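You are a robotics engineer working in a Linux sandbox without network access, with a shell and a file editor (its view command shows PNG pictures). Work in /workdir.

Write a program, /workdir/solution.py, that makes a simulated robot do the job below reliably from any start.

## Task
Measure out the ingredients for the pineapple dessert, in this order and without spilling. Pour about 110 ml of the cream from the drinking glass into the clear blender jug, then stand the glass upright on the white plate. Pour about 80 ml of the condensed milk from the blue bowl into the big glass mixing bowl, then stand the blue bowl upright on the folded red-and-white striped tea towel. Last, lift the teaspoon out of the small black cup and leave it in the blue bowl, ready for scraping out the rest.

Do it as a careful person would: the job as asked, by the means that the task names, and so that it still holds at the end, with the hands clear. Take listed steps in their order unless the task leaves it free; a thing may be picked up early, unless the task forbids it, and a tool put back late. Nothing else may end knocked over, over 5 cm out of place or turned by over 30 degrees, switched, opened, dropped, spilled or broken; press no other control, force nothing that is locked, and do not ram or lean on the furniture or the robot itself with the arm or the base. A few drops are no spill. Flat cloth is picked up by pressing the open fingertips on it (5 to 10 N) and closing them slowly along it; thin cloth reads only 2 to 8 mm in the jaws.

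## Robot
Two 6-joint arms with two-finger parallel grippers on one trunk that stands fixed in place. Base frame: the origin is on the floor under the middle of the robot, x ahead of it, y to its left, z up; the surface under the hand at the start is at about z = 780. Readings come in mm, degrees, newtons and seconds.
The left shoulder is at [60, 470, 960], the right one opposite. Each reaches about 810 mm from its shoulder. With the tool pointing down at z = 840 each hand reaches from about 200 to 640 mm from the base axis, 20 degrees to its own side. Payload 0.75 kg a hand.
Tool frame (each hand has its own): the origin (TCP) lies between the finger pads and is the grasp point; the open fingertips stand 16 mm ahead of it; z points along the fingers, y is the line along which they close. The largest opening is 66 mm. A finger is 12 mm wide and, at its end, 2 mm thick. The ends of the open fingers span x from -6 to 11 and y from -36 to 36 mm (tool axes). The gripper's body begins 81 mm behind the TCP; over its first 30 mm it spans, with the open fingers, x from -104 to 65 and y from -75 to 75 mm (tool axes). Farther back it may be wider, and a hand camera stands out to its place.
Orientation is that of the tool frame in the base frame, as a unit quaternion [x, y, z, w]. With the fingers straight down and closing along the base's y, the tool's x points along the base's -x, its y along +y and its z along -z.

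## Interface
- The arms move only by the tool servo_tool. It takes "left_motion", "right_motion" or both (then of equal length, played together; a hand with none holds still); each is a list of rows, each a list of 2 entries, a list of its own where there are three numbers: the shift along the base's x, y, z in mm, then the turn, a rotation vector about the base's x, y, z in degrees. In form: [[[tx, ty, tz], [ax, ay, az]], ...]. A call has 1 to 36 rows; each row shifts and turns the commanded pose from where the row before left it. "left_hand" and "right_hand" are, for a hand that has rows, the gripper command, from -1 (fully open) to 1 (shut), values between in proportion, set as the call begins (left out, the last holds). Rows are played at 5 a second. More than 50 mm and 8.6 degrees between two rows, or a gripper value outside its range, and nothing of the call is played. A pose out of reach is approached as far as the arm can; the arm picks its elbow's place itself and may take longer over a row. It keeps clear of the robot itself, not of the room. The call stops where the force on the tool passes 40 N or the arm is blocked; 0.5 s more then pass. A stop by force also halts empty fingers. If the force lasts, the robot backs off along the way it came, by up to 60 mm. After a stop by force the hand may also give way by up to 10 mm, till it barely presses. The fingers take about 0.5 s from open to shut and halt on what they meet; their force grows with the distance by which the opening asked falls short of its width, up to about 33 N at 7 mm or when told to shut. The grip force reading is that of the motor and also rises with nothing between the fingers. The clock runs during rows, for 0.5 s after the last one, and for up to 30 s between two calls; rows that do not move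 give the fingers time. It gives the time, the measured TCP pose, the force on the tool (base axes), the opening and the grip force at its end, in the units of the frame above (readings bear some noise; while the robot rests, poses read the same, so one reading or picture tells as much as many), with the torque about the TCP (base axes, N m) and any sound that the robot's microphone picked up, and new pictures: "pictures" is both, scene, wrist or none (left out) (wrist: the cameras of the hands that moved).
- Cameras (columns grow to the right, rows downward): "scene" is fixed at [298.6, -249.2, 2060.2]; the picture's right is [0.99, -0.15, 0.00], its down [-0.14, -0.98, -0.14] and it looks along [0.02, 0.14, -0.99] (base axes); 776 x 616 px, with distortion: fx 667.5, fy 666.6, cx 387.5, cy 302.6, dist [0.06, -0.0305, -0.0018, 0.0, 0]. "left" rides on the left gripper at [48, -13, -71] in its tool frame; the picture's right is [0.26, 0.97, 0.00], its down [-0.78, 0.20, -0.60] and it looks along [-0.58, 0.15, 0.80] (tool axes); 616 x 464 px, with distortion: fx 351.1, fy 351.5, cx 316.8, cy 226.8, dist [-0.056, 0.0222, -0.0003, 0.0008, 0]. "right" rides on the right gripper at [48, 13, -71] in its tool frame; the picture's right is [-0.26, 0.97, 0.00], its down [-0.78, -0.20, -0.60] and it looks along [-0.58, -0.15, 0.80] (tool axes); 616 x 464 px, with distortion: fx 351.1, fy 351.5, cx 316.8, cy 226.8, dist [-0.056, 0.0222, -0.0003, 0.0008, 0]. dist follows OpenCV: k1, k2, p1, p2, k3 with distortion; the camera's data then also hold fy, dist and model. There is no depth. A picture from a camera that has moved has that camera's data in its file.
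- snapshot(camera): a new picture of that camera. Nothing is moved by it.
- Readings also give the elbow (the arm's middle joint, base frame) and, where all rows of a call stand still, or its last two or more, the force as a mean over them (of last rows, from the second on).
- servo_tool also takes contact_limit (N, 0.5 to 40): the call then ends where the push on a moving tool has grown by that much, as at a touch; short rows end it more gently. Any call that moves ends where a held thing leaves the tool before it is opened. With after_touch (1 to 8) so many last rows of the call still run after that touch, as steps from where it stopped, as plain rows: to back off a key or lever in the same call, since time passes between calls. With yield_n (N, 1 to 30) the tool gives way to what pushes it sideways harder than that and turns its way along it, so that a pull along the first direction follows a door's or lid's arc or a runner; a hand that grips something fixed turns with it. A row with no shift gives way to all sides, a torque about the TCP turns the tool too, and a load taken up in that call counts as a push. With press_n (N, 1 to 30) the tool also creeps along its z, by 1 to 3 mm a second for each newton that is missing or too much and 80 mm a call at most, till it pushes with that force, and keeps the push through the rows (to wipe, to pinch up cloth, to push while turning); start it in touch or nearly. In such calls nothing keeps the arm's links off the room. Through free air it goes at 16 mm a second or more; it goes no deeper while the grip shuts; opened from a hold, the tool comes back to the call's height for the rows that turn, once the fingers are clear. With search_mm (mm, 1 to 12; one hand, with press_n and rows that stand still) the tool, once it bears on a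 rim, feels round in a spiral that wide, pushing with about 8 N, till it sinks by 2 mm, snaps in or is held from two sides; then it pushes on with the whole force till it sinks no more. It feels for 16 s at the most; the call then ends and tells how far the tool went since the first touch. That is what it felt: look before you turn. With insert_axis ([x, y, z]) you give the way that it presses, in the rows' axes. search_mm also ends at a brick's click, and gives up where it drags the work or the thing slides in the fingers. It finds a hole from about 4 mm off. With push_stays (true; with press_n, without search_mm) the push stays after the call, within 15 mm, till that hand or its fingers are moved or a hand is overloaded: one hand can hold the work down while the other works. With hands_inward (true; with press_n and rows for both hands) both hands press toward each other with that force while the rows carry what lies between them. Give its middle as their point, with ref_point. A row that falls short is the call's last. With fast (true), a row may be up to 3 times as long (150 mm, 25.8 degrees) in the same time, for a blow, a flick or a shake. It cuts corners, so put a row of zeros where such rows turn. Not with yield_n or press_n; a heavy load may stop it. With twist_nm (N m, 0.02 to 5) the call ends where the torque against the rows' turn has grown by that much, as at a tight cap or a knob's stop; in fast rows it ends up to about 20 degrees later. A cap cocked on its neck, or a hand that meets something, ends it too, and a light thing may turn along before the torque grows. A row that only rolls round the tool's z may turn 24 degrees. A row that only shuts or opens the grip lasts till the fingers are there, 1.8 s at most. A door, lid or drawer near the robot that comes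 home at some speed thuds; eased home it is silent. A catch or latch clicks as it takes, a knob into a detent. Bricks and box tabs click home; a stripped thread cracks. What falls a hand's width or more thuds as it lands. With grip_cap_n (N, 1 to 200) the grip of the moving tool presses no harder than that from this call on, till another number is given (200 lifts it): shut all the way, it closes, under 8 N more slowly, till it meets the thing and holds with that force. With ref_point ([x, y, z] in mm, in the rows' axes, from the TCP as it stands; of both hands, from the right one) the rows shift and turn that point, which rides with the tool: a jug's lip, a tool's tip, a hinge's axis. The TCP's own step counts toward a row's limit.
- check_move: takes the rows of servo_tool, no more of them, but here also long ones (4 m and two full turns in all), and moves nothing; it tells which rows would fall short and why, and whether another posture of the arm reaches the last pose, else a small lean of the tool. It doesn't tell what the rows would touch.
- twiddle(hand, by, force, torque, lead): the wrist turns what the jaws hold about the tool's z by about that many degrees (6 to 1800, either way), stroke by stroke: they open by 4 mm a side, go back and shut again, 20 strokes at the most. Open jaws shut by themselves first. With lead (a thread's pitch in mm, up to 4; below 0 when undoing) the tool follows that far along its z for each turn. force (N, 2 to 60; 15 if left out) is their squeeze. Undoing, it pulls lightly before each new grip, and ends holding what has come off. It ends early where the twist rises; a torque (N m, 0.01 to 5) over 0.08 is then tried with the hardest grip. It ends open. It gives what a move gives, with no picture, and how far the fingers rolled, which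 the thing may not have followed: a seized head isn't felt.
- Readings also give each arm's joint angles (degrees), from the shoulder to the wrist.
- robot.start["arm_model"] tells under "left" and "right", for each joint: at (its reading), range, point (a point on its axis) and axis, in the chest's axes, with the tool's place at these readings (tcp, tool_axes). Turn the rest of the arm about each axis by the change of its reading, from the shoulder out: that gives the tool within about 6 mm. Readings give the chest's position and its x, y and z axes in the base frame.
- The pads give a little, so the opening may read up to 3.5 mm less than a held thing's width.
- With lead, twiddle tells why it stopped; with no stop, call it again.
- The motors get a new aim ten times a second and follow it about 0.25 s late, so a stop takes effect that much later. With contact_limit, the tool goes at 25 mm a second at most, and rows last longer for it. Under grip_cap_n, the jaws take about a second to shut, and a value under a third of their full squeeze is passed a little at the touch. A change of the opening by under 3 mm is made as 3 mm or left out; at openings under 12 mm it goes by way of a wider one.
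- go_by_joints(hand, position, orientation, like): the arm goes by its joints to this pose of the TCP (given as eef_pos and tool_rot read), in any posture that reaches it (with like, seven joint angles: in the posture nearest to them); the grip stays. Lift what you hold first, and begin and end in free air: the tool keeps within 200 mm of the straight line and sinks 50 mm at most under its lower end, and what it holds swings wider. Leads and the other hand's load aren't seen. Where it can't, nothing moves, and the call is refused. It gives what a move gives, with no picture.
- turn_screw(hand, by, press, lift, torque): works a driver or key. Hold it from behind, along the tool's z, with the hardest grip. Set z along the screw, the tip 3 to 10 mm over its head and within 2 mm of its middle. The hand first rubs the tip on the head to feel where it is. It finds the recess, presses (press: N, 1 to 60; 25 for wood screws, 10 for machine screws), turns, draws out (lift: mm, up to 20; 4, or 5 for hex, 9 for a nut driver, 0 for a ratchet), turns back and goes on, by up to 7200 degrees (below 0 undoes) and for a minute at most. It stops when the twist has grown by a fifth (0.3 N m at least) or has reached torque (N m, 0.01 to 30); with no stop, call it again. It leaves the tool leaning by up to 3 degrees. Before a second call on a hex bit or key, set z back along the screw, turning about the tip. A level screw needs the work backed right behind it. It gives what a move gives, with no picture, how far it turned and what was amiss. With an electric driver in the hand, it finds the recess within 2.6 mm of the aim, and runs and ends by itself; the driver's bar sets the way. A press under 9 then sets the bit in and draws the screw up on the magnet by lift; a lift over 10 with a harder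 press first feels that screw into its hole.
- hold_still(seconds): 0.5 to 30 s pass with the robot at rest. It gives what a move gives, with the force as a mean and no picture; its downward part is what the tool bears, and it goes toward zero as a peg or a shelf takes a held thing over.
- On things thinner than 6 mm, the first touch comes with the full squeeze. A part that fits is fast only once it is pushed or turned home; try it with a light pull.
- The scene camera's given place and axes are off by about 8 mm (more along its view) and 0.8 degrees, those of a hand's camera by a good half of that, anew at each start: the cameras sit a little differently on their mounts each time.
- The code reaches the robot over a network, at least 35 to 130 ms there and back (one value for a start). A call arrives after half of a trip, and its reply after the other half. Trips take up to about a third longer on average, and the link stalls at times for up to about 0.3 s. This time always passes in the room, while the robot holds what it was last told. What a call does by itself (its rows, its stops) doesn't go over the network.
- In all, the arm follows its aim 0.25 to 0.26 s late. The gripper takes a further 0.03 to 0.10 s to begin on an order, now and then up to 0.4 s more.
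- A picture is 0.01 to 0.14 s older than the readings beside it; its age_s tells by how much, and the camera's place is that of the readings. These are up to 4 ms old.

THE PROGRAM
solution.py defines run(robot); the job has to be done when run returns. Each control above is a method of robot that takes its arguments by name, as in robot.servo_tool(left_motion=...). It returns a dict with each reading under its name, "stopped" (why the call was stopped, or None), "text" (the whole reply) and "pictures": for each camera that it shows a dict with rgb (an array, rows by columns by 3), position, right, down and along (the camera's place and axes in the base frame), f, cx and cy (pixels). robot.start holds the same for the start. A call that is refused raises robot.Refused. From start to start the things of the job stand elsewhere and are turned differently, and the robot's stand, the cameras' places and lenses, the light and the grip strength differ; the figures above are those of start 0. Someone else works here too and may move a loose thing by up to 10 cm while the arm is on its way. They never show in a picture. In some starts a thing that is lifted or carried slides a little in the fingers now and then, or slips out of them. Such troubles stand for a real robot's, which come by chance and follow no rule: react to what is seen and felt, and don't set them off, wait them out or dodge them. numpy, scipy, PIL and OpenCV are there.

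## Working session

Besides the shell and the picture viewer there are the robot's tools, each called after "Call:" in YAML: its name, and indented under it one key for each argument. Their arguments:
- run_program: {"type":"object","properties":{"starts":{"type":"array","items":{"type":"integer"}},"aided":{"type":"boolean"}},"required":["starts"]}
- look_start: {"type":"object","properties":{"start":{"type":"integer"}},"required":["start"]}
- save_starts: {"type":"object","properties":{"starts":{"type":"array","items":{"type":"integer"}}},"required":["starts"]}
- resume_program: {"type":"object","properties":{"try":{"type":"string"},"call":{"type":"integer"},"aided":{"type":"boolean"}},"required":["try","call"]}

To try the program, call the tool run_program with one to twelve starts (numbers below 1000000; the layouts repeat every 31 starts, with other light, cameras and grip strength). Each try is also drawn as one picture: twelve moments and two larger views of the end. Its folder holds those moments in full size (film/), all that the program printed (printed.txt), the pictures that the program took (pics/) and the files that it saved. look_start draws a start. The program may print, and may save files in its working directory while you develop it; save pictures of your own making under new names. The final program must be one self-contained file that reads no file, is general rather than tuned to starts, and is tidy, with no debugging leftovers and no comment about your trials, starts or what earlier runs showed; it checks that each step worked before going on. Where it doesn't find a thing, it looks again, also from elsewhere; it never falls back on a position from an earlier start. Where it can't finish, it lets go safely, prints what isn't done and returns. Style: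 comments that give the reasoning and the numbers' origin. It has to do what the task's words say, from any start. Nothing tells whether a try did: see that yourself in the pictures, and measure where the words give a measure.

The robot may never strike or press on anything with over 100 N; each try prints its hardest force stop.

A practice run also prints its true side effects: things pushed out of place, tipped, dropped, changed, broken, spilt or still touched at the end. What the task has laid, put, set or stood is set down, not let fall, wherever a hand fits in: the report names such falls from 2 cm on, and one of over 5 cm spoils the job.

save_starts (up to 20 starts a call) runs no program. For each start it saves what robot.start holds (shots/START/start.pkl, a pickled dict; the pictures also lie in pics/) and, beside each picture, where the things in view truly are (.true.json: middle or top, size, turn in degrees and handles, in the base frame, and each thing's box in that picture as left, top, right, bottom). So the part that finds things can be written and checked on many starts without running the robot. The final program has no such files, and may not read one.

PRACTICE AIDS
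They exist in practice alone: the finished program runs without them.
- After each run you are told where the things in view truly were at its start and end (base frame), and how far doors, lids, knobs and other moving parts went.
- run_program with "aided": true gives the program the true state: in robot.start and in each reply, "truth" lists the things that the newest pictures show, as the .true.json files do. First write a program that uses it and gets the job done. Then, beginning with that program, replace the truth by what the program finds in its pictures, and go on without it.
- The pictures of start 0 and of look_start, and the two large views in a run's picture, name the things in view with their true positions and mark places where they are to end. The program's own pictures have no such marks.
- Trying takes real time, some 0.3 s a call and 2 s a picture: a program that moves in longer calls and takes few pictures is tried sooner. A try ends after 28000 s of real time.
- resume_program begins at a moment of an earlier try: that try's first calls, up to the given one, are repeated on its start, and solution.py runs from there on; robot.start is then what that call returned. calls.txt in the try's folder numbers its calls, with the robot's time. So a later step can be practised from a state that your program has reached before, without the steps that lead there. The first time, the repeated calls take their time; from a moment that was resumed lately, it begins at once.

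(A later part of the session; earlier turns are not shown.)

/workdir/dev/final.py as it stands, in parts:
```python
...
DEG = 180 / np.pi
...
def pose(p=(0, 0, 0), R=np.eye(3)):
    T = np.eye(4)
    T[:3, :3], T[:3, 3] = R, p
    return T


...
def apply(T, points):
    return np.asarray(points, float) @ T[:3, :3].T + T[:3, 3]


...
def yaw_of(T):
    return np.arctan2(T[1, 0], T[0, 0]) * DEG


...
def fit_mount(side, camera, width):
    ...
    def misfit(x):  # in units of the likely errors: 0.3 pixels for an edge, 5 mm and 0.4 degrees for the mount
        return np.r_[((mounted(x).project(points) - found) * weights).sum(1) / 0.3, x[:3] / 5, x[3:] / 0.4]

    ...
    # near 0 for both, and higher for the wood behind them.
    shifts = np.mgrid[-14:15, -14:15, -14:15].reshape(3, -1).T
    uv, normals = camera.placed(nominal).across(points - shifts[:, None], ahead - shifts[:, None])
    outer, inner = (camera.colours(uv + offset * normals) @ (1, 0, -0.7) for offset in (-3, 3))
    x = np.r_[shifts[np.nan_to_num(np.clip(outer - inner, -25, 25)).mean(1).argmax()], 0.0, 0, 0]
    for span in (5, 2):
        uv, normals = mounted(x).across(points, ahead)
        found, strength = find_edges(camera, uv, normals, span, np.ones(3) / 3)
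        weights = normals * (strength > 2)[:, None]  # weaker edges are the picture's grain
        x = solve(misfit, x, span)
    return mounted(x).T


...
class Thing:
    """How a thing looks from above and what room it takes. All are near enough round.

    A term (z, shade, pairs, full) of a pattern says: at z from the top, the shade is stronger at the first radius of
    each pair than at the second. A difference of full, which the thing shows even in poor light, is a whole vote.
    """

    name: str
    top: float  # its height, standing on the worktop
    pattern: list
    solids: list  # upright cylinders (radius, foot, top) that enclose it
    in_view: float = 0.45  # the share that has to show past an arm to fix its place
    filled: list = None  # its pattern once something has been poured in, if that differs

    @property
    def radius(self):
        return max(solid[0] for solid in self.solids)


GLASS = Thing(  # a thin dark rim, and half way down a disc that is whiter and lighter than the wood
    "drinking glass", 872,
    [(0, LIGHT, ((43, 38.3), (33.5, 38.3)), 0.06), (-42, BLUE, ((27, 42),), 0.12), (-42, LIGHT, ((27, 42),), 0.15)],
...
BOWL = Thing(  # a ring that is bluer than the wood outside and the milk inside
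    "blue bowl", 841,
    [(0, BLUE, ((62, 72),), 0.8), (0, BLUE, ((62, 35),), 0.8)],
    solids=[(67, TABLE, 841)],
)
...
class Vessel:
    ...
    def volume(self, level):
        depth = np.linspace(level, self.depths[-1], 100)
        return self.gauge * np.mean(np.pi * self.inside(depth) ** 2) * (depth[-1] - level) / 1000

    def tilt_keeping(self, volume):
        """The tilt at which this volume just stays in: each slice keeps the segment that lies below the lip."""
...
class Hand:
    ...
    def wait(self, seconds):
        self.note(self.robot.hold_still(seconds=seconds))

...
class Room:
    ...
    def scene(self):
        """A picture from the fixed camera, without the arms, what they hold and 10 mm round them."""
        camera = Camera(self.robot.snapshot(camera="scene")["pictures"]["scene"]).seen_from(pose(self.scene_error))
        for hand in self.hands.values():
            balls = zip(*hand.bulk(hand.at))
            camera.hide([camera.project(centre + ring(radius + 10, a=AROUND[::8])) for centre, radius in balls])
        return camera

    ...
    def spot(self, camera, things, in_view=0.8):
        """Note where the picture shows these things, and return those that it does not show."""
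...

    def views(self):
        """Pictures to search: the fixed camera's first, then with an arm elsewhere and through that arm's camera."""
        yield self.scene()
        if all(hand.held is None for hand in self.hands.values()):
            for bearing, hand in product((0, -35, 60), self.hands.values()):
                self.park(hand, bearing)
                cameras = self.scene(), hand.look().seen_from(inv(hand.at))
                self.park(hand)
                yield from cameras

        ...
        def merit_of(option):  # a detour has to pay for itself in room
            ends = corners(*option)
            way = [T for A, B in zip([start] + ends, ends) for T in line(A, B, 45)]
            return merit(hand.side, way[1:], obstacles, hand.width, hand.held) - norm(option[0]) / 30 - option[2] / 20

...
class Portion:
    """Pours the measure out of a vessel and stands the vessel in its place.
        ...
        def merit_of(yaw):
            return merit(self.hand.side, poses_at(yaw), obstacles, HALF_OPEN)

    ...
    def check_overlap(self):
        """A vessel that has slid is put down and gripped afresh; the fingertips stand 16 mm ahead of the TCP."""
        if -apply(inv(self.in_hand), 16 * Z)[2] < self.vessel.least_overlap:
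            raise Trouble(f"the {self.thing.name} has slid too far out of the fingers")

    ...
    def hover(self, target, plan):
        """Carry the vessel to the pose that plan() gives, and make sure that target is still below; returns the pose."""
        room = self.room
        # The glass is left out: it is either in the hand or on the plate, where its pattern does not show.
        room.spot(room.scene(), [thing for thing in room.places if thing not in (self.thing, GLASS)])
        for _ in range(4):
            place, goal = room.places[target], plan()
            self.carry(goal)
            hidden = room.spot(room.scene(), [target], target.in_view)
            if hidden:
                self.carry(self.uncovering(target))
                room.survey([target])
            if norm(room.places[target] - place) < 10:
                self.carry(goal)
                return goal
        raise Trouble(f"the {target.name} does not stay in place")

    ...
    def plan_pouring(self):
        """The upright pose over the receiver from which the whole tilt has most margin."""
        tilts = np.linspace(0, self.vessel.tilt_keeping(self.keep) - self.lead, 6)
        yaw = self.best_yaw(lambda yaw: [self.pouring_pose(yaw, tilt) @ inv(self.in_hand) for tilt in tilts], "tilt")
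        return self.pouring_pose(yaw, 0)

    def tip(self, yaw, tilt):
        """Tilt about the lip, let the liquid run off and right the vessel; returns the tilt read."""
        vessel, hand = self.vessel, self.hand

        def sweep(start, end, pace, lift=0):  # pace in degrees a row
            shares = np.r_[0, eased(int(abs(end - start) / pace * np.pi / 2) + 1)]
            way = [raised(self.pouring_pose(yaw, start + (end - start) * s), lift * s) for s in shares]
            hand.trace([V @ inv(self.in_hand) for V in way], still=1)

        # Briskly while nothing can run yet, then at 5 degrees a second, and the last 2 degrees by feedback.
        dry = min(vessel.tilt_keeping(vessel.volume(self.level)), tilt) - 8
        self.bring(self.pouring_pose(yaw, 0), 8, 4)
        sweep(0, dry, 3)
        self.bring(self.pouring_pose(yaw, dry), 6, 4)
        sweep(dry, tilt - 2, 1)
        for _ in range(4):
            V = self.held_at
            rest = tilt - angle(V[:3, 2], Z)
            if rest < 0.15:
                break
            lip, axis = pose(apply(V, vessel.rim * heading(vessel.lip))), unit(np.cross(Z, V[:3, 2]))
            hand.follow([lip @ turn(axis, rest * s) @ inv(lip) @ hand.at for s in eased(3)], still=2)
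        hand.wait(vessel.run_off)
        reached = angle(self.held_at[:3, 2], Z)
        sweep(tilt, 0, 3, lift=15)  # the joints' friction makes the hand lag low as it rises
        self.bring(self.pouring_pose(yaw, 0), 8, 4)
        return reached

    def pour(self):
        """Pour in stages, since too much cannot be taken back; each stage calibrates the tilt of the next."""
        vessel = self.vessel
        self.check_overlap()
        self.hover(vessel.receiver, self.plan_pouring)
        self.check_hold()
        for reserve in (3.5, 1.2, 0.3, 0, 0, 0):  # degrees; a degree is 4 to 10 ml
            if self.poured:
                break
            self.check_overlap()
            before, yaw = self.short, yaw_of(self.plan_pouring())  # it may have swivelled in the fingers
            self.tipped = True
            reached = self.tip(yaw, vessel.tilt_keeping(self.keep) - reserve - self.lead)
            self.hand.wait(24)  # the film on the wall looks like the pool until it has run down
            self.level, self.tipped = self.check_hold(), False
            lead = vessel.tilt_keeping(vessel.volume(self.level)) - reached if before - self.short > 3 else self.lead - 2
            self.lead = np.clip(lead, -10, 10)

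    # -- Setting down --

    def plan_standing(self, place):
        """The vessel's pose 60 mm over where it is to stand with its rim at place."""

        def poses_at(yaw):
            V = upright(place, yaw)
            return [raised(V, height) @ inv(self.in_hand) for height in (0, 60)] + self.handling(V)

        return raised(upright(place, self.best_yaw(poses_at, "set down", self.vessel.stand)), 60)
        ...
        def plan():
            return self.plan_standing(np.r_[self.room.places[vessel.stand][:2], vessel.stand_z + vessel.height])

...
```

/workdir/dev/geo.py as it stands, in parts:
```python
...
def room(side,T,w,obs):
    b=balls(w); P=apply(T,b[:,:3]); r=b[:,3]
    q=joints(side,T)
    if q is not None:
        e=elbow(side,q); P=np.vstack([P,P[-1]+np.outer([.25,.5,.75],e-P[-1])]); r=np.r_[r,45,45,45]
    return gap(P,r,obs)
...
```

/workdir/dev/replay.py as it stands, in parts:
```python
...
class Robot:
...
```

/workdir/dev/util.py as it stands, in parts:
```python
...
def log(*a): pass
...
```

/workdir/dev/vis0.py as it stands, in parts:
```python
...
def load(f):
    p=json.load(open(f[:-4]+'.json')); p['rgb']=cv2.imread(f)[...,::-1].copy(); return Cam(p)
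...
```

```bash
        score, S = find_spoon(camera, [swung(S, b) for b in range(-12, 13, 4)], reach, 1.5)
        if score < 0.55:
            raise Unseen("cannot make out the teaspoon")
        return fit_spoon(camera, S)

    def pick(self, S):
        """Pinch the handle by its edges and draw the spoon out; returns its pose in the tool frame."""
        hand, lying = self.hand, S[2, 3] < TABLE + 30
        if lying:  # from above; the fingers stop short and then feel for the worktop
            angles = product(range(60, 121, 15), (0, 180))
            grips = [pose(30 * Z) @ turn(Y, -pitch) @ turn(Z, flip) @ pose(-22 * Z) for pitch, flip in angles]
        else:  # steeper than the handle to clear the mixing bowl, and rolled about it where reach is short
            angles = product(range(20, 41, 5), range(-20, 21, 10))
            grips = [pose((-2, 0, 17)) @ turn(Z, roll) @ turn(Y, -pitch) for pitch, roll in angles]
        out = 80 * Z - 30 * S[:3, 2] * [1, 1, 0]  # up and a little back, so that the head leaves the cup's far wall

        def view(G):
            return hand.view(S @ G @ turn(Y, 15), apply(S, 20 * Z), 200)

        def merit_of(G):  # other things being equal, the grip that is squarest to the handle
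            poses = [view(G), S @ G @ pose(-55 * Z), S @ G, pose(out) @ S @ G]
            return merit(hand.side, poses, self.obstacles(), HALF_OPEN) - 20 * abs(G[0, 1]) - 10 * abs(G[0, 2])

        G = best_of(grips, merit_of, "grip the teaspoon")
        self.room.travel(hand, view(G))
        S = hand.close_in(self.sight(S, 60), lambda back: G @ pose(-back * Z), self.sight, "teaspoon")
        if lying:
            hand.lower_until_borne(25)
        in_hand = inv(hand.at) @ S
        hand.shut_on("teaspoon", apply(in_hand, SPOON))
        hand.reach(pose(out) @ hand.at, 10, 10)
        return in_hand

    def sight_bowl(self):
        """Note where the bowl stands now, and return the picture in the bowl's frame."""
        hand, camera = self.hand, self.hand.look()
        seen = sight_vessel(MILK, camera, inv(hand.at) @ pose(self.room.places[BOWL]), hand.up, True)
        if not seen.rim_seen:
            raise Unseen("cannot make out the blue bowl")
        self.room.places[BOWL] = apply(hand.at, seen.V[:3, 3])
        return camera.seen_from(seen.V)

    def lay(self, in_hand):
        """Lay the head on the bowl's floor and the handle on its rim."""
        hand, room = self.hand, self.room

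        def laid(bearing, slope):
            # The belly 3 mm over the floor and 13 mm beyond its middle; at 28 degrees the handle just clears the rim.
            return spoon_pose(room.places[BOWL] - 13 * heading(bearing) - 51 * Z, bearing, slope) @ inv(in_hand)

        def merit_of(option):  # the flatter the spoon, the less it drops; no joint should go a long way round
            T = laid(*option)
            margin = merit(hand.side, [raised(T, 75), T, T @ pose(-50 * Z)], room.obstacles(BOWL, TOWEL), 50)
            turning = np.abs(joints(hand.side, T) - joints(hand.side, hand.at)).max()
            return margin - (option[1] - 28) - max(turning - 90, 0) / 2

        for _ in range(3):
            place = room.places[BOWL]
            option = best_of(product(range(0, 360, 10), (28, 32, 36)), merit_of, "lay down the teaspoon")
            room.carry(hand, raised(laid(*option), 75), self.obstacles())  # the head 24 mm over the rim
            self.sight_bowl()
            if norm(room.places[BOWL] - place) < 25:
                break
        for height in (40, 12):
            hand.reach(raised(laid(*option), height), 10, 4)
            with suppress(Unseen):  # close up, only a part of the rim is in the picture
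                self.sight_bowl()
        hand.reach(laid(*option), 6, 4)
        hand.release()
        hand.play([], opening=50, still=2)  # room for the handle to roll as it settles
        hand.reach(raised(hand.at @ pose(-50 * Z), 25), 10, 15)

    def in_bowl(self):
        self.room.travel(self.hand, self.bowl.view_of(self.bowl.facing(), MILK.look_from))
        return crosses_rim(self.sight_bowl())

    def recover(self):
        """After any trouble: get clear, with the spoon if it is still held."""
        if self.hand.held is None:
            self.room.withdraw(self.hand)
        else:
            self.hand.reach(raised(self.hand.at, 40), 10, 15)
            self.room.spot(self.room.scene(), [BOWL], BOWL.in_view)

    def run(self):
        """Once the spoon has left the fingers, every attempt begins with a look whether it lies in the bowl."""
        hand, left_at, troubled = self.hand, None, False
        for _ in range(ATTEMPTS):
            try:
                if troubled:
                    self.recover()
                troubled = False
                if hand.held is None:
                    done = left_at is not None and self.in_bowl()
                    self.room.park(hand)
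                    if done:
                        return
                    in_hand = self.pick(self.find(left_at))
                self.lay(in_hand)
                left_at = np.r_[hand.at[:2, 3], TABLE]
            except Trouble as trouble:
                print(f"Trying again: {trouble}.")
                troubled = True
                if isinstance(trouble, Dropped):
                    left_at = np.r_[hand.at[:2, 3], TABLE]
        raise Trouble("too many attempts with the teaspoon")


def let_go(room, step):
    """Put back what is held or, failing that, set it on whatever is below; then clear the hand."""
    hand = step.hand
    with suppress(Trouble):
        step.recover()
    if hand.held is not None:
        with suppress(Trouble):
            for height in (20, -20):  # the joints' friction has to be turned round before a touch can be felt
                hand.reach(raised(hand.at, height), 6, 10)
            hand.lower_until_borne(350)  # from over the jug down to the worktop
        with suppress(Trouble):
            room.withdraw(hand)


def run(robot):
    room = Room(robot)
    milk = Portion(room, MILK)
    steps = [
        (Portion(room, CREAM), "pouring the cream into the jug and standing the glass on the plate"),
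        (milk, "pouring the condensed milk into the mixing bowl and standing the blue bowl on the towel"),
        (Teaspoon(room, milk), "leaving the teaspoon in the blue bowl"),
    ]
    try:
        for hand in room.hands.values():
            room.park(hand)
        room.survey([GLASS, JUG, PLATE, BOWL, MIXING_BOWL, TOWEL, CUP])
        room.spot(room.scene(), [PAN])
        while steps:
            steps[0][0].run()
            steps.pop(0)
        print("Done.")
    except (Trouble, robot.Refused) as trouble:
        print(f"Stopped: {trouble}.")
        with suppress(robot.Refused):
            let_go(room, steps[0][0])
        for _, description in steps:
            print(f"Not done: {description}.")
E
cat a.py b.py c.py d.py > ../final.py; cd ..; awk 'length>120{print FILENAME": "FNR": "length}' final.py; wc -l final.py
export OMP_NUM_THREADS=1; (timeout 560 python3 replay.py final.py 023_start4 > a.txt 2>&1 &  timeout 560 python3 replay.py final.py 023_start5 023_start6 > b.txt 2>&1; wait); cat a.txt b.txt
```

```text
final.py: 1265: 121
final.py: 1342: 121
1606 final.py
/workdir/runs/023_start40 DIVERGED #43 servo_tool play<follow<reach<bring<pick | mine: servo_tool ['run', 'pick', 'bring', 'reach', 'follow', 'play']
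Poured 115 ml from the drinking glass.
/workdir/runs/023_start44 DIVERGED #142 servo_tool play<follow<reach<close_in<pick | mine: servo_tool ['run', 'pick', 'close_in', 'reach', 'follow', 'play']
/workdir/runs/023_start48 DIVERGED #88 servo_tool play<travel<inspect<take_stock | mine: servo_tool ['run', 'run', 'take_stock', 'inspect', 'travel', 'play']
Trying again: the load slipped out of the right hand.
Poured 123 ml from the drinking glass.
/workdir/runs/023_start49 DIVERGED #240 servo_tool play<follow<reach<bring<tip<pour | mine: servo_tool ['pour', 'tip', 'bring', 'reach', 'follow', 'play']
Poured 105 ml from the drinking glass.
Poured 87 ml from the blue bowl.
Done.
/workdir/runs/023_start53 same to the end 269 269
Poured 116 ml from the drinking glass.
Poured 76 ml from the blue bowl.
Done.
/workdir/runs/023_start62 same to the end 273 273
```

```bash
cd /workdir/dev; export OMP_NUM_THREADS=1; sed -e 's|weights).sum(1) / 0.3, x\[:3\]|weights).sum(1), x[:3]|' -e 's|weights = normals \* (strength > 2)\[:, None\]  #|weights = normals * (strength > 2)[:, None] / 0.3  #|' final.py > f2.py; diff final.py f2.py; (timeout 560 python3 replay.py f2.py 023_start40 023_start44 > a.txt 2>&1 &  timeout 560 python3 replay.py f2.py 023_start48 023_start49 > b.txt 2>&1; wait); cat a.txt b.txt
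```

```text
332c332
<         return np.r_[((mounted(x).project(points) - found) * weights).sum(1) / 0.3, x[:3] / 5, x[3:] / 0.4]
---
>         return np.r_[((mounted(x).project(points) - found) * weights).sum(1), x[:3] / 5, x[3:] / 0.4]
343c343
<         weights = normals * (strength > 2)[:, None]  # weaker edges are the picture's grain
---
>         weights = normals * (strength > 2)[:, None] / 0.3  # weaker edges are the picture's grain
Poured 116 ml from the drinking glass.
Poured 86 ml from the blue bowl.
Done.
/workdir/runs/023_start40 same to the end 296 296
Poured 115 ml from the drinking glass.
Trying again: the blue bowl has slid too far out of the fingers.
Trying again: the blue bowl has slid too far out of the fingers.
Poured 81 ml from the blue bowl.
Done.
/workdir/runs/023_start44 same to the end 374 374
Poured 120 ml from the drinking glass.
Poured 73 ml from the blue bowl.
Done.
/workdir/runs/023_start48 same to the end 244 244
Trying again: the load slipped out of the right hand.
Poured 123 ml from the drinking glass.
Poured 81 ml from the blue bowl.
Done.
/workdir/runs/023_start49 same to the end 324 324
```

```bash
cd /workdir/dev; python3 - <<'E'
s=open('final.py').read()
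def rep(a,b):
    global s
    assert s.count(a)==1,(s.count(a),a)
    s=s.replace(a,b)
rep('''        """Carry the vessel to the pose that plan() gives, and make sure that target is still below; returns the pose."""''',
    '''        """Carry the vessel to the pose that plan() gives, and see that target is still below; returns the pose."""''')
rep(s[s.index('    def pour(self):'):s.index('    # -- Setting down --')],
'''    def pour(self):
        """Pour in stages, since too much cannot be taken back; each stage calibrates the tilt of the next."""
        vessel, final = self.vessel, self.vessel.tilt_keeping(self.keep)
        self.check_overlap()
        self.hover(vessel.receiver, self.plan_pouring)
        self.check_hold()
        # A degree is about 4 ml of cream or 9 ml of milk. The first stage stays back by the 3.5 degrees that the tilt
        # may be misread, and a later one by a quarter of the way that is left, or by what it may still be off.
        for doubt in (3.5, 1.2, 0.3, 0, 0, 0):
            if self.poured:
                break
            self.check_overlap()
            if self.room.has_moved(vessel.receiver):
                self.hover(vessel.receiver, self.plan_pouring)
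            before, yaw = self.short, yaw_of(self.plan_pouring())  # it may have swivelled in the fingers
            reserve = np.clip((final - self.brim_tilt) / 4, doubt, 3.5)
            self.tipped = True
            reached = self.tip(yaw, final - reserve - self.lead)
            self.hand.wait(24)  # the film on the wall looks like the pool until it has run down
            self.level, self.tipped = self.check_hold(), False
            if before - self.short > 3:
                self.lead = self.brim_tilt - reached
            else:  # nothing to speak of has run, so the level tells nothing: go farther by what 8 ml take
                self.lead -= vessel.tilt_keeping(self.keep - 8) - final
            self.lead = np.clip(self.lead, -10, 10)  # more than arm and lip can explain would be a misreading

''')
rep('''    @property
    def levels(self):''','''    @property
    def brim_tilt(self):
        """The tilt at which the liquid reaches the lip."""
        return self.vessel.tilt_keeping(self.vessel.volume(self.level))

    @property
    def levels(self):''')
rep("dry = min(vessel.tilt_keeping(vessel.volume(self.level)), tilt) - 8","dry = min(self.brim_tilt, tilt) - 8")
rep('''    def views(self):''','''    def has_moved(self, thing):
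        """Whether the fixed camera shows the thing farther from its place than a partial view can explain."""
        place = self.places[thing]
        self.spot(self.scene(), [thing], thing.in_view)
        return norm(self.places[thing] - place) > 15

    def views(self):''')
rep('''        for _ in range(3):
            place = room.places[BOWL]
            option = best_of(product(range(0, 360, 10), (28, 32, 36)), merit_of, "lay down the teaspoon")
            room.carry''','''        option = None
        for _ in range(3):  # until the hand's camera finds the bowl below
            place = room.places[BOWL]
            if option is None or merit_of(option) < 10:
                option = best_of(product(range(0, 360, 10), (28, 32, 36)), merit_of, "lay down the teaspoon")
            room.carry''')
open('final.py','w').write(s)
E
awk 'length>120{print FILENAME": "FNR": "length}' final.py
cat > hooks.py <<'E'
def _wrap():
    g=globals()
    def where(n=2): return _sys._getframe(n).f_code.co_name
    sv=g['sight_vessel']
    def sight_vessel(vessel,camera,V,up,standing,levels=None):
        seen=sv(vessel,camera,V,up,standing,levels)
        if standing: log('standing',seen,vessel.volume(seen.level))
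        else: log('held',seen,vessel.volume(seen.level),-apply(inv(seen.V),16*Z)[2])
        return seen
    g['sight_vessel']=sight_vessel
    bo=g['best_of']
    def best_of(options,merit_of,purpose):
        o=bo(options,merit_of,purpose); log('best',purpose,merit_of(o),o if np.ndim(o)<2 else ''); return o
    g['best_of']=best_of
    m=g['match']
    def match(camera,pattern,centre,reach,in_view):
        p,s=m(camera,pattern,centre,reach,in_view)
        if where(3)=='spot': log('spot',_sys._getframe(2).f_locals['thing'].name,p,s,where(4))
        return p,s
    g['match']=match
    fs=g['find_spoon']
    def find_spoon(*a):
        s,S=fs(*a); log('spoon',s,S[:3,3],-S[:3,2]*DEG); return s,S
    g['find_spoon']=find_spoon
    tip=Portion.tip
    def tip2(s,yaw,tilt):
        log('before',s.short,'lead',s.lead); r=tip(s,yaw,tilt); s._r=(r,s.short); return r
    Portion.tip=tip2
    ch=Portion.check_hold
    def check_hold(s):
        lev=ch(s)
        if s.tipped and where()=='pour':
            sh=s.vessel.volume(lev)-s.keep; log('stage',s._r[0],'poured',s._r[1]-sh,'short',sh,'lead',s.vessel.tilt_keeping(s.vessel.volume(lev))-s._r[0])
        return lev
    Portion.check_hold=check_hold
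    ts=Portion.take_stock
    def take_stock(s):
        a=None if s.keep is None else s.short; ts(s)
        if a is not None: log('RESULT',s.thing.name,s.vessel.millilitres-a,s.vessel.millilitres-s.short)
    Portion.take_stock=take_stock
_wrap()
E
cat > build2.sh <<'E'
#!/bin/bash
cd /workdir/dev; cat final.py src/z_dbg.py hooks.py > ../solution.py; python3 -c "import ast;ast.parse(open('../solution.py').read())"
E
chmod +x build2.sh; ./build2.sh
cat > t26.py <<'E'
from replay import *
import os
LOG,_=pickle.load(open('/workdir/runs/023_start62/log.pkl','rb'))
g={}; exec(open('/workdir/solution.py').read(),g)
try: g['_run'](g['_Proxy'](Robot(LOG)))
except Diverged as e: print(e)
E
OMP_NUM_THREADS=1 python3 t26.py | cut -c1-170 | tail -40; sed -i "s|^exec(''.join.*|exec(open('/workdir/dev/final.py').read())|" util.py; head -3 util.py
```

```text
#4 spot drinking glass [ 538. -384.  872.] 0.96 survey
#4 spot blender jug [ 449. -184. 1001.] 0.85 survey
#4 spot white plate [ 282. -412.  800.] 0.99 survey
#4 spot blue bowl [453.8  54.1 841. ] 1.00 survey
#4 spot mixing bowl [456.2 250.7 881. ] 0.95 survey
#4 spot mixing bowl [455.1 249.4 881. ] 0.69 survey
#4 spot tea towel [282.7  45.6 798. ] 0.66 survey
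#4 spot black cup [588.8  38.2 836. ] 0.83 survey
#5 spot saucepan [746.3  65.7 878. ] 0.62 run
#6 spot drinking glass [ 538. -384.  872.] 0.96 survey
#6 spot blender jug [ 449. -184. 1001.] 0.86 survey
#6 spot white plate [ 282. -412.  800.] 0.99 survey
#6 best grip the drinking glass 48.00 -15
#9 standing p [-38.9  -4.  199.7] ax [ 19.    5.4 -53.8] lev 0.00 up [ 19.    5.4 -53.8] share 0.82 0.00 333.01
#12 standing p [-23.7   0.5  83.4] ax [ 17.2   7.1 -54.2] lev 37.00 up [ 17.2   7.1 -54.2] share 0.86 0.92 176.14
#14 standing p [-14.4  -3.9  90.5] ax [ 20.3   5.4 -53.3] lev 35.93 up [ 20.3   5.4 -53.3] share 0.85 1.00 180.44
#16 standing p [-15.8  -5.9  90.6] ax [ 20.5   5.5 -53.2] lev 35.96 up [ 20.5   5.5 -53.2] share 0.85 1.00 180.34
#16 best grip the drinking glass 48.00 -20
#19 standing p [-23.2  38.6  30.2] ax [ 33.   -0.6 -46.8] lev 0.00 up [ 33.   -0.6 -46.8] share 0.83 0.00 333.01
#22 standing p [-10.3  36.   17. ] ax [ 33.4  -0.2 -46.6] lev 0.00 up [ 33.4  -0.2 -46.6] share 0.92 0.00 333.01
#24 standing p [ 4.1 35.9 -7.1] ax [ 33.   -0.2 -46.8] lev 0.00 up [ 33.   -0.2 -46.8] share 0.85 0.00 333.01
#29 held p [ 4.2 35.9 -3.4] ax [ 28.2   3.  -49.8] lev 35.02 up [ 33.4   0.1 -46.6] share 0.90 0.82 184.11 20.87
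#31 spot blender jug [ 463.3 -187.2 1001. ] 0.88 hover
#31 spot white plate [ 296.5 -415.3  800. ] 0.99 hover
#31 spot blue bowl [468.1  50.9 841. ] 1.00 hover
#31 spot mixing bowl [470.5 247.6 881. ] 0.97 hover
#31 spot mixing bowl [469.9 245.9 881. ] 0.69 hover
#31 spot tea towel [296.5  42.4 798. ] 0.67 hover
#31 spot black cup [603.5  34.6 836. ] 0.81 hover
#31 spot saucepan [759.9  62.9 878. ] 0.62 hover
#31 best tilt the drinking glass 41.71 -20
#34 spot blender jug [ 459.9 -186.3 1001. ] 0.94 hover
#36 held p [ 4.4 36.1 -3.3] ax [ 27.7   3.3 -50.1] lev 35.71 up [ 28.6   4.4 -49.4] share 0.87 0.82 181.34 21.03
#37 servo_tool play<follow<reach<bring<tip<pour | mine: snapshot ['run', 'run', 'pour', 'has_moved', 'scene', 'call']
import glob,pickle,json,sys,time
exec(open('/workdir/dev/final.py').read())
np.set_printoptions(precision=1,suppress=True,linewidth=220)
```

Call:
run_program:
  starts: [64,66,67,68,70,72,73,76,77,81,82,83]
  aided: false

```text
start 64: the program ran to its end; ended at 770 s after 282 calls; force stops 0; side effects: none; picture: runs/024_start64/film.png
truly, at the start (base frame, mm): drinking glass middle [528.0, -240.0, 826.0], turned -40.0 degrees; blender jug middle [430.0, -60.0, 891.0], turned -90.0 degrees; side plate middle [317.0, -286.0, 790.0], turned 89.0 degrees; blue bowl middle [460.0, 110.0, 811.0], turned -90.0 degrees; glass mixing bowl middle [460.0, 310.0, 830.0], turned -90.0 degrees; folded tea towel middle [290.0, 100.0, 788.0], turned -90.0 degrees; teaspoon middle [592.0, 124.0, 834.0], turned -75.0 degrees; filler cap middle [320.0, 700.0, 801.0], turned -90.0 degrees; blender lid middle [320.0, 700.0, 792.0], turned -90.0 degrees
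truly, at the end (base frame, mm): drinking glass middle [321.0, -291.0, 832.0], turned -13.0 degrees; blender jug middle [430.0, -60.0, 891.0], turned -90.0 degrees; side plate middle [317.0, -286.0, 790.0], turned 89.0 degrees; blue bowl middle [296.0, 103.0, 827.0], turned -108.0 degrees; glass mixing bowl middle [460.0, 310.0, 830.0], turned -90.0 degrees; folded tea towel middle [290.0, 100.0, 788.0], turned -90.0 degrees; teaspoon middle [251.0, 112.0, 845.0], turned -4.0 degrees; filler cap middle [320.0, 700.0, 801.0], turned -90.0 degrees; blender lid middle [320.0, 700.0, 792.0], turned -90.0 degrees; kitchen scale tare button middle [504.0, 715.0, 799.0], slid to -0.0 (shut 0.0, open 2.0); whisk middle [610.0, 635.0, 807.0], turned 2.0 degrees
truly, parts that move: kitchen scale tare button slides from 0 (shut) to 2 (open) mm: -0 at the start, -0 to -0 on the way, -0 at the end; blender speed dial turns from 0 (shut) to 135 (open) degrees: 0 at the start, 0 to 0 on the way, 0 at the end; jug safety pin slides from 0 (shut) to 5 (open) mm: -0 at the start, -0 to -0 on the way, -0 at the end; pulse button slides from 0 (shut) to 3 (open) mm: -0 at the start, -0 to -0 on the way, -0 at the end
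l [285.1  75.  798. ] 0.65 hover
#195 spot black cup [599.   74.8 836. ] 0.82 hover
#195 spot saucepan [759.4 105.9 878. ] 0.93 hover
#195 best set down the blue bowl 26.29 -60
#199 spot tea towel [334.4  20.1 798. ] 0.13 hover
#199 best uncover the tea towel 23.67 [-95.  164.5   0. ]
#201 spot tea towel [287.5  75.2 798. ] 0.62 survey
#206 held p [-4.  60.2 12.6] ax [ 31.4  18.  -44.4] lev 31.00 up [ 33.   18.4 -43.1] share 0.70 1.00 164.67 19.32
#221 best grip the blue bowl 29.03 -60
#223 standing p [-41.7  31.5 186.5] ax [ 32.4  16.8 -44.1] lev 0.00 up [ 32.4  16.8 -44.1] share 1.00 0.00 516.35
#226 standing p [-39.    7.9 145.3] ax [ 31.8  19.6 -43.5] lev 30.45 up [ 31.8  19.6 -43.5] share 1.00 0.98 169.59
#228 standing p [-36.5  10.7 143.4] ax [ 31.3  19.1 -44. ] lev 30.48 up [ 31.3  19.1 -44. ] share 1.00 0.98 169.38
#228 RESULT blue bowl 88.91 84.84
#231 spot tea towel [314.1  71.8 798. ] 0.40 on_stand
Poured 85 ml from the blue bowl.
#233 spot black cup [598.8  75.  836. ] 0.91 survey
#234 spot saucepan [759.4 105.9 878. ] 0.93 find
#234 spot mixing bowl [331.2 210.8 881. ] 0.35 find
#234 spot mixing bowl [455.9 291.6 881. ] 1.00 find
#234 spot blender jug [ 427.8 -101.2 1001. ] 0.73 find
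#235 spoon 1.00 [577.5 156.4 881. ] [-10.6  42.6  36.8]
#235 best grip the teaspoon 22.65 
#238 spoon 1.00 [579.  189.4 881. ] [-13.6  41.7  36.8]
#240 spoon 1.00 [579.2 176.8 868. ] [-10.4  42.7  36.8]
#242 spoon 1.00 [569.  170.5 853.3] [-12.7  42.   36.8]
#245 spoon 1.00 [565.3 171.8 853.1] [-12.   42.2  36.8]
#249 spoon 1.00 [567.  170.  863.2] [-12.2  42.1  36.8]
#254 spoon 1.00 [572.3 169.9 868. ] [-9.2 42.9 36.8]
#256 best lay down the teaspoon 43.80 [50 32]
#261 standing p [-33.1  25.7 133.3] ax [ 32.1  -6.2 -47. ] lev 0.00 up [ 32.1  -6.2 -47. ] share 0.80 0.00 516.35
#261 best lay down the teaspoon 23.31 [230 28]
#266 standing p [10.7 20.8 85.5] ax [ 29.   -8.6 -48.7] lev 0.00 up [ 29.   -8.6 -48.7] share 0.91 0.00 516.35
#266 best lay down the teaspoon 48.00 [170 28]
#269 standing p [ 18.2  10.9 119.5] ax [ 29.4  -5.7 -48.8] lev 0.00 up [ 29.4  -5.7 -48.8] share 0.93 0.00 516.35
#272 standing p [39.3 10.1 92.7] ax [ 30.   -5.5 -48.5] lev 0.00 up [ 30.   -5.5 -48.5] share 0.94 0.00 516.35
#274 standing p [51.5  0.8 72.6] ax [ 30.4  -5.1 -48.3] lev 0.00 up [ 30.4  -5.1 -48.3] share 0.93 0.00 516.35
#279 best grip the blue bowl 35.41 -60
#281 standing p [-28.2  26.9 133.8] ax [ 31.5  17.2 -44.7] lev 0.00 up [ 31.5  17.2 -44.7] share 1.00 0.00 516.35
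Done.

start 66: the program ran to its end; ended at 663 s after 262 calls; force stops 0; side effects: none; picture: runs/024_start66/film.png
truly, at the start (base frame, mm): drinking glass middle [590.0, -276.0, 826.0], turned 130.0 degrees; blender jug middle [410.0, -106.0, 891.0], turned 176.0 degrees; side plate middle [301.0, -337.0, 790.0], turned 2.0 degrees; blue bowl middle [460.0, 110.0, 811.0], turned -90.0 degrees; glass mixing bowl middle [460.0, 310.0, 830.0], turned -90.0 degrees; folded tea towel middle [290.0, 100.0, 788.0], turned -90.0 degrees; teaspoon middle [592.0, 124.0, 834.0], turned -75.0 degrees; filler cap middle [320.0, 700.0, 801.0], turned -90.0 degrees; blender lid middle [320.0, 700.0, 792.0], turned -90.0 degrees
truly, at the end (base frame, mm): drinking glass middle [296.0, -336.0, 832.0], turned 173.0 degrees; blender jug middle [410.0, -106.0, 891.0], turned 176.0 degrees; side plate middle [301.0, -337.0, 790.0], turned 1.0 degrees; blue bowl middle [283.0, 94.0, 827.0], turned -107.0 degrees; glass mixing bowl middle [460.0, 310.0, 830.0], turned -90.0 degrees; folded tea towel middle [290.0, 100.0, 788.0], turned -90.0 degrees; teaspoon middle [318.0, 103.0, 842.0], turned -170.0 degrees; filler cap middle [320.0, 700.0, 801.0], turned -90.0 degrees; blender lid middle [320.0, 700.0, 792.0], turned -90.0 degrees; whisk middle [610.0, 635.0, 807.0], turned 2.0 degrees
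truly, parts that move: kitchen scale tare button slides from 0 (shut) to 2 (open) mm: -0 at the start, -0 to -0 on the way, -0 at the end; blender speed dial turns from 0 (shut) to 135 (open) degrees: 0 at the start, 0 to 0 on the way, 0 at the end; jug safety pin slides from 0 (shut) to 5 (open) mm: -0 at the start, -0 to -0 on the way, -0 at the end; pulse button slides from 0 (shut) to 3 (open) mm: -0 at the start, -0 to -0 on the way, -0 at the end
6 59.8 11.1] ax [ 30.5  18.8 -44.7] lev 30.86 up [ 31.3  18.9 -44.1] share 0.92 1.00 165.88 21.58
#180 stage 28.61 poured 25.81 short -3.77 lead -0.53
#181 spot blender jug [ 383.6 -109.4 1001. ] 0.63 hover
#181 spot white plate [ 293.  -342.5  800. ] 0.95 hover
#181 spot mixing bowl [469.6 261.5 881. ] 0.31 hover
#181 spot mixing bowl [458.1 311.7 881. ] 0.67 hover
#181 spot tea towel [278.9 102.  798. ] 0.67 hover
#181 spot black cup [600.1  93.1 836. ] 0.87 hover
#181 spot saucepan [760.3 123.5 878. ] 0.90 hover
#181 best set down the blue bowl 26.09 -60
#185 spot tea towel [249.1  -2.  798. ] 0.11 hover
#185 best uncover the tea towel 23.25 [ 95.  164.5  70. ]
#189 spot tea towel [277.1 101.9 798. ] 0.67 survey
#193 held p [-3.6 59.8 11.3] ax [ 30.3  18.9 -44.8] lev 30.86 up [ 30.8  19.2 -44.3] share 0.95 0.98 165.94 21.57
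#212 best grip the blue bowl 18.46 -55
#214 standing p [-59.2  33.2 181. ] ax [ 31.3  18.3 -44.4] lev 0.00 up [ 31.3  18.3 -44.4] share 1.00 0.00 516.35
#217 standing p [-36.1  12.4 140.6] ax [ 30.6  20.2 -44. ] lev 30.57 up [ 30.6  20.2 -44. ] share 1.00 0.98 168.53
#219 standing p [-37.4  14.8 136.6] ax [ 31.2  19.5 -44. ] lev 30.56 up [ 31.2  19.5 -44. ] share 1.00 1.00 168.64
#219 RESULT blue bowl 83.77 82.42
#222 spot tea towel [251.8 107.2 798. ] 0.50 on_stand
Poured 82 ml from the blue bowl.
#224 spot black cup [599.5  94.  836. ] 0.94 survey
#225 spot saucepan [760.3 123.5 878. ] 0.90 find
#225 spot mixing bowl [458.8 317.  881. ] 0.30 find
#225 spot mixing bowl [459.5 315.5 881. ] 1.00 find
#225 spot blender jug [ 383.6 -109.4 1001. ] 0.62 find
#226 spoon 1.00 [580.2 175.3 881. ] [-10.6  42.6  36.8]
#226 best grip the teaspoon 26.63 
#229 spoon 1.00 [581.7 172.3 881. ] [-4.6 43.7 36.8]
#231 spoon 1.00 [581.6 175.6 886. ] [-3.1 43.8 36.8]
#234 spoon 1.00 [582.1 175.6 889.5] [-3.  43.8 36.8]
#236 spoon 1.00 [580.1 176.4 888.7] [-6.1 43.5 36.8]
#241 spoon 1.00 [580.  178.3 886.8] [-6.4 43.4 36.8]
#244 best lay down the teaspoon 40.41 [10 32]
#248 standing p [ 29.5  -0.9 108. ] ax [ 25.2  -7.7 -50.9] lev 0.00 up [ 25.2  -7.7 -50.9] share 0.94 0.00 516.35
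#251 standing p [45.6  0.1 88.5] ax [ 25.8  -7.5 -50.6] lev 0.00 up [ 25.8  -7.5 -50.6] share 0.91 0.00 516.35
#253 standing p [58.8 -4.2 64.4] ax [ 25.8  -7.8 -50.6] lev 0.00 up [ 25.8  -7.8 -50.6] share 0.93 0.00 516.35
#258 best grip the blue bowl 29.94 -60
#261 standing p [-39.   13.7 132. ] ax [ 31.5  17.5 -44.5] lev 0.00 up [ 31.5  17.5 -44.5] share 0.97 0.00 516.35
Done.

start 67: the program ran to its end; ended at 746 s after 264 calls; force stops 0; side effects: none; picture: runs/024_start67/film.png
truly, at the start (base frame, mm): drinking glass middle [603.0, -328.0, 826.0], turned -57.0 degrees; blender jug middle [418.0, -145.0, 891.0], turned 4.0 degrees; side plate middle [374.0, -431.0, 790.0], turned -15.0 degrees; blue bowl middle [460.0, 60.0, 811.0], turned -90.0 degrees; glass mixing bowl middle [460.0, 260.0, 830.0], turned -90.0 degrees; folded tea towel middle [290.0, 50.0, 788.0], turned -90.0 degrees; teaspoon middle [592.0, 74.0, 834.0], turned -75.0 degrees; filler cap middle [320.0, 650.0, 801.0], turned -90.0 degrees; blender lid middle [320.0, 650.0, 792.0], turned -90.0 degrees
truly, at the end (base frame, mm): drinking glass middle [374.0, -432.0, 832.0], turned -38.0 degrees; blender jug middle [418.0, -145.0, 891.0], turned 4.0 degrees; side plate middle [374.0, -431.0, 790.0], turned -15.0 degrees; blue bowl middle [286.0, 46.0, 827.0], turned -99.0 degrees; glass mixing bowl middle [460.0, 260.0, 830.0], turned -90.0 degrees; folded tea towel middle [290.0, 50.0, 788.0], turned -90.0 degrees; teaspoon middle [323.0, 63.0, 843.0], turned -160.0 degrees; blender lid middle [320.0, 650.0, 792.0], turned -90.0 degrees
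truly, parts that move: kitchen scale tare button slides from 0 (shut) to 2 (open) mm: -0 at the start, -0 to -0 on the way, -0 at the end; blender speed dial turns from 0 (shut) to 135 (open) degrees: 0 at the start, 0 to 0 on the way, 0 at the end; jug safety pin slides from 0 (shut) to 5 (open) mm: -0 at the start, -0 to -0 on the way, -0 at the end; pulse button slides from 0 (shut) to 3 (open) mm: -0 at the start, -0 to -0 on the way, -0 at the end
l 48.00 -35
#176 before 6.88 lead -2.34
#188 held p [-2.8 59.7 12.3] ax [ 28.6  19.5 -45.7] lev 30.81 up [ 29.1  20.1 -45.1] share 0.98 0.98 166.34 21.80
#188 stage 30.18 poured 10.28 short -3.40 lead -2.15
#189 spot blender jug [ 441.9 -138.8 1001. ] 0.77 hover
#189 spot white plate [ 377.6 -431.3  800. ] 1.00 hover
#189 spot mixing bowl [462.2 268.8 881. ] 0.32 hover
#189 spot mixing bowl [461.4 264.6 881. ] 0.87 hover
#189 spot tea towel [287.2  50.6 798. ] 0.66 hover
#189 spot black cup [600.6  49.7 836. ] 0.87 hover
#189 spot saucepan [758.7  77.7 878. ] 0.98 hover
#189 best set down the blue bowl 26.29 -55
#193 spot tea towel [300.8 -26.1 798. ] 0.14 hover
#193 best uncover the tea towel 24.78 [  0. 140.  70.]
#198 spot tea towel [286.9  52.9 798. ] 0.68 survey
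#202 held p [-1.6 59.4 14.7] ax [ 25.2  20.2 -47.3] lev 30.26 up [ 29.   20.  -45.2] share 1.00 0.98 171.34 21.30
#218 best grip the blue bowl 27.79 -60
#220 standing p [-47.   26.2 191.5] ax [ 30.8  18.5 -44.6] lev 0.00 up [ 30.8  18.5 -44.6] share 1.00 0.00 516.35
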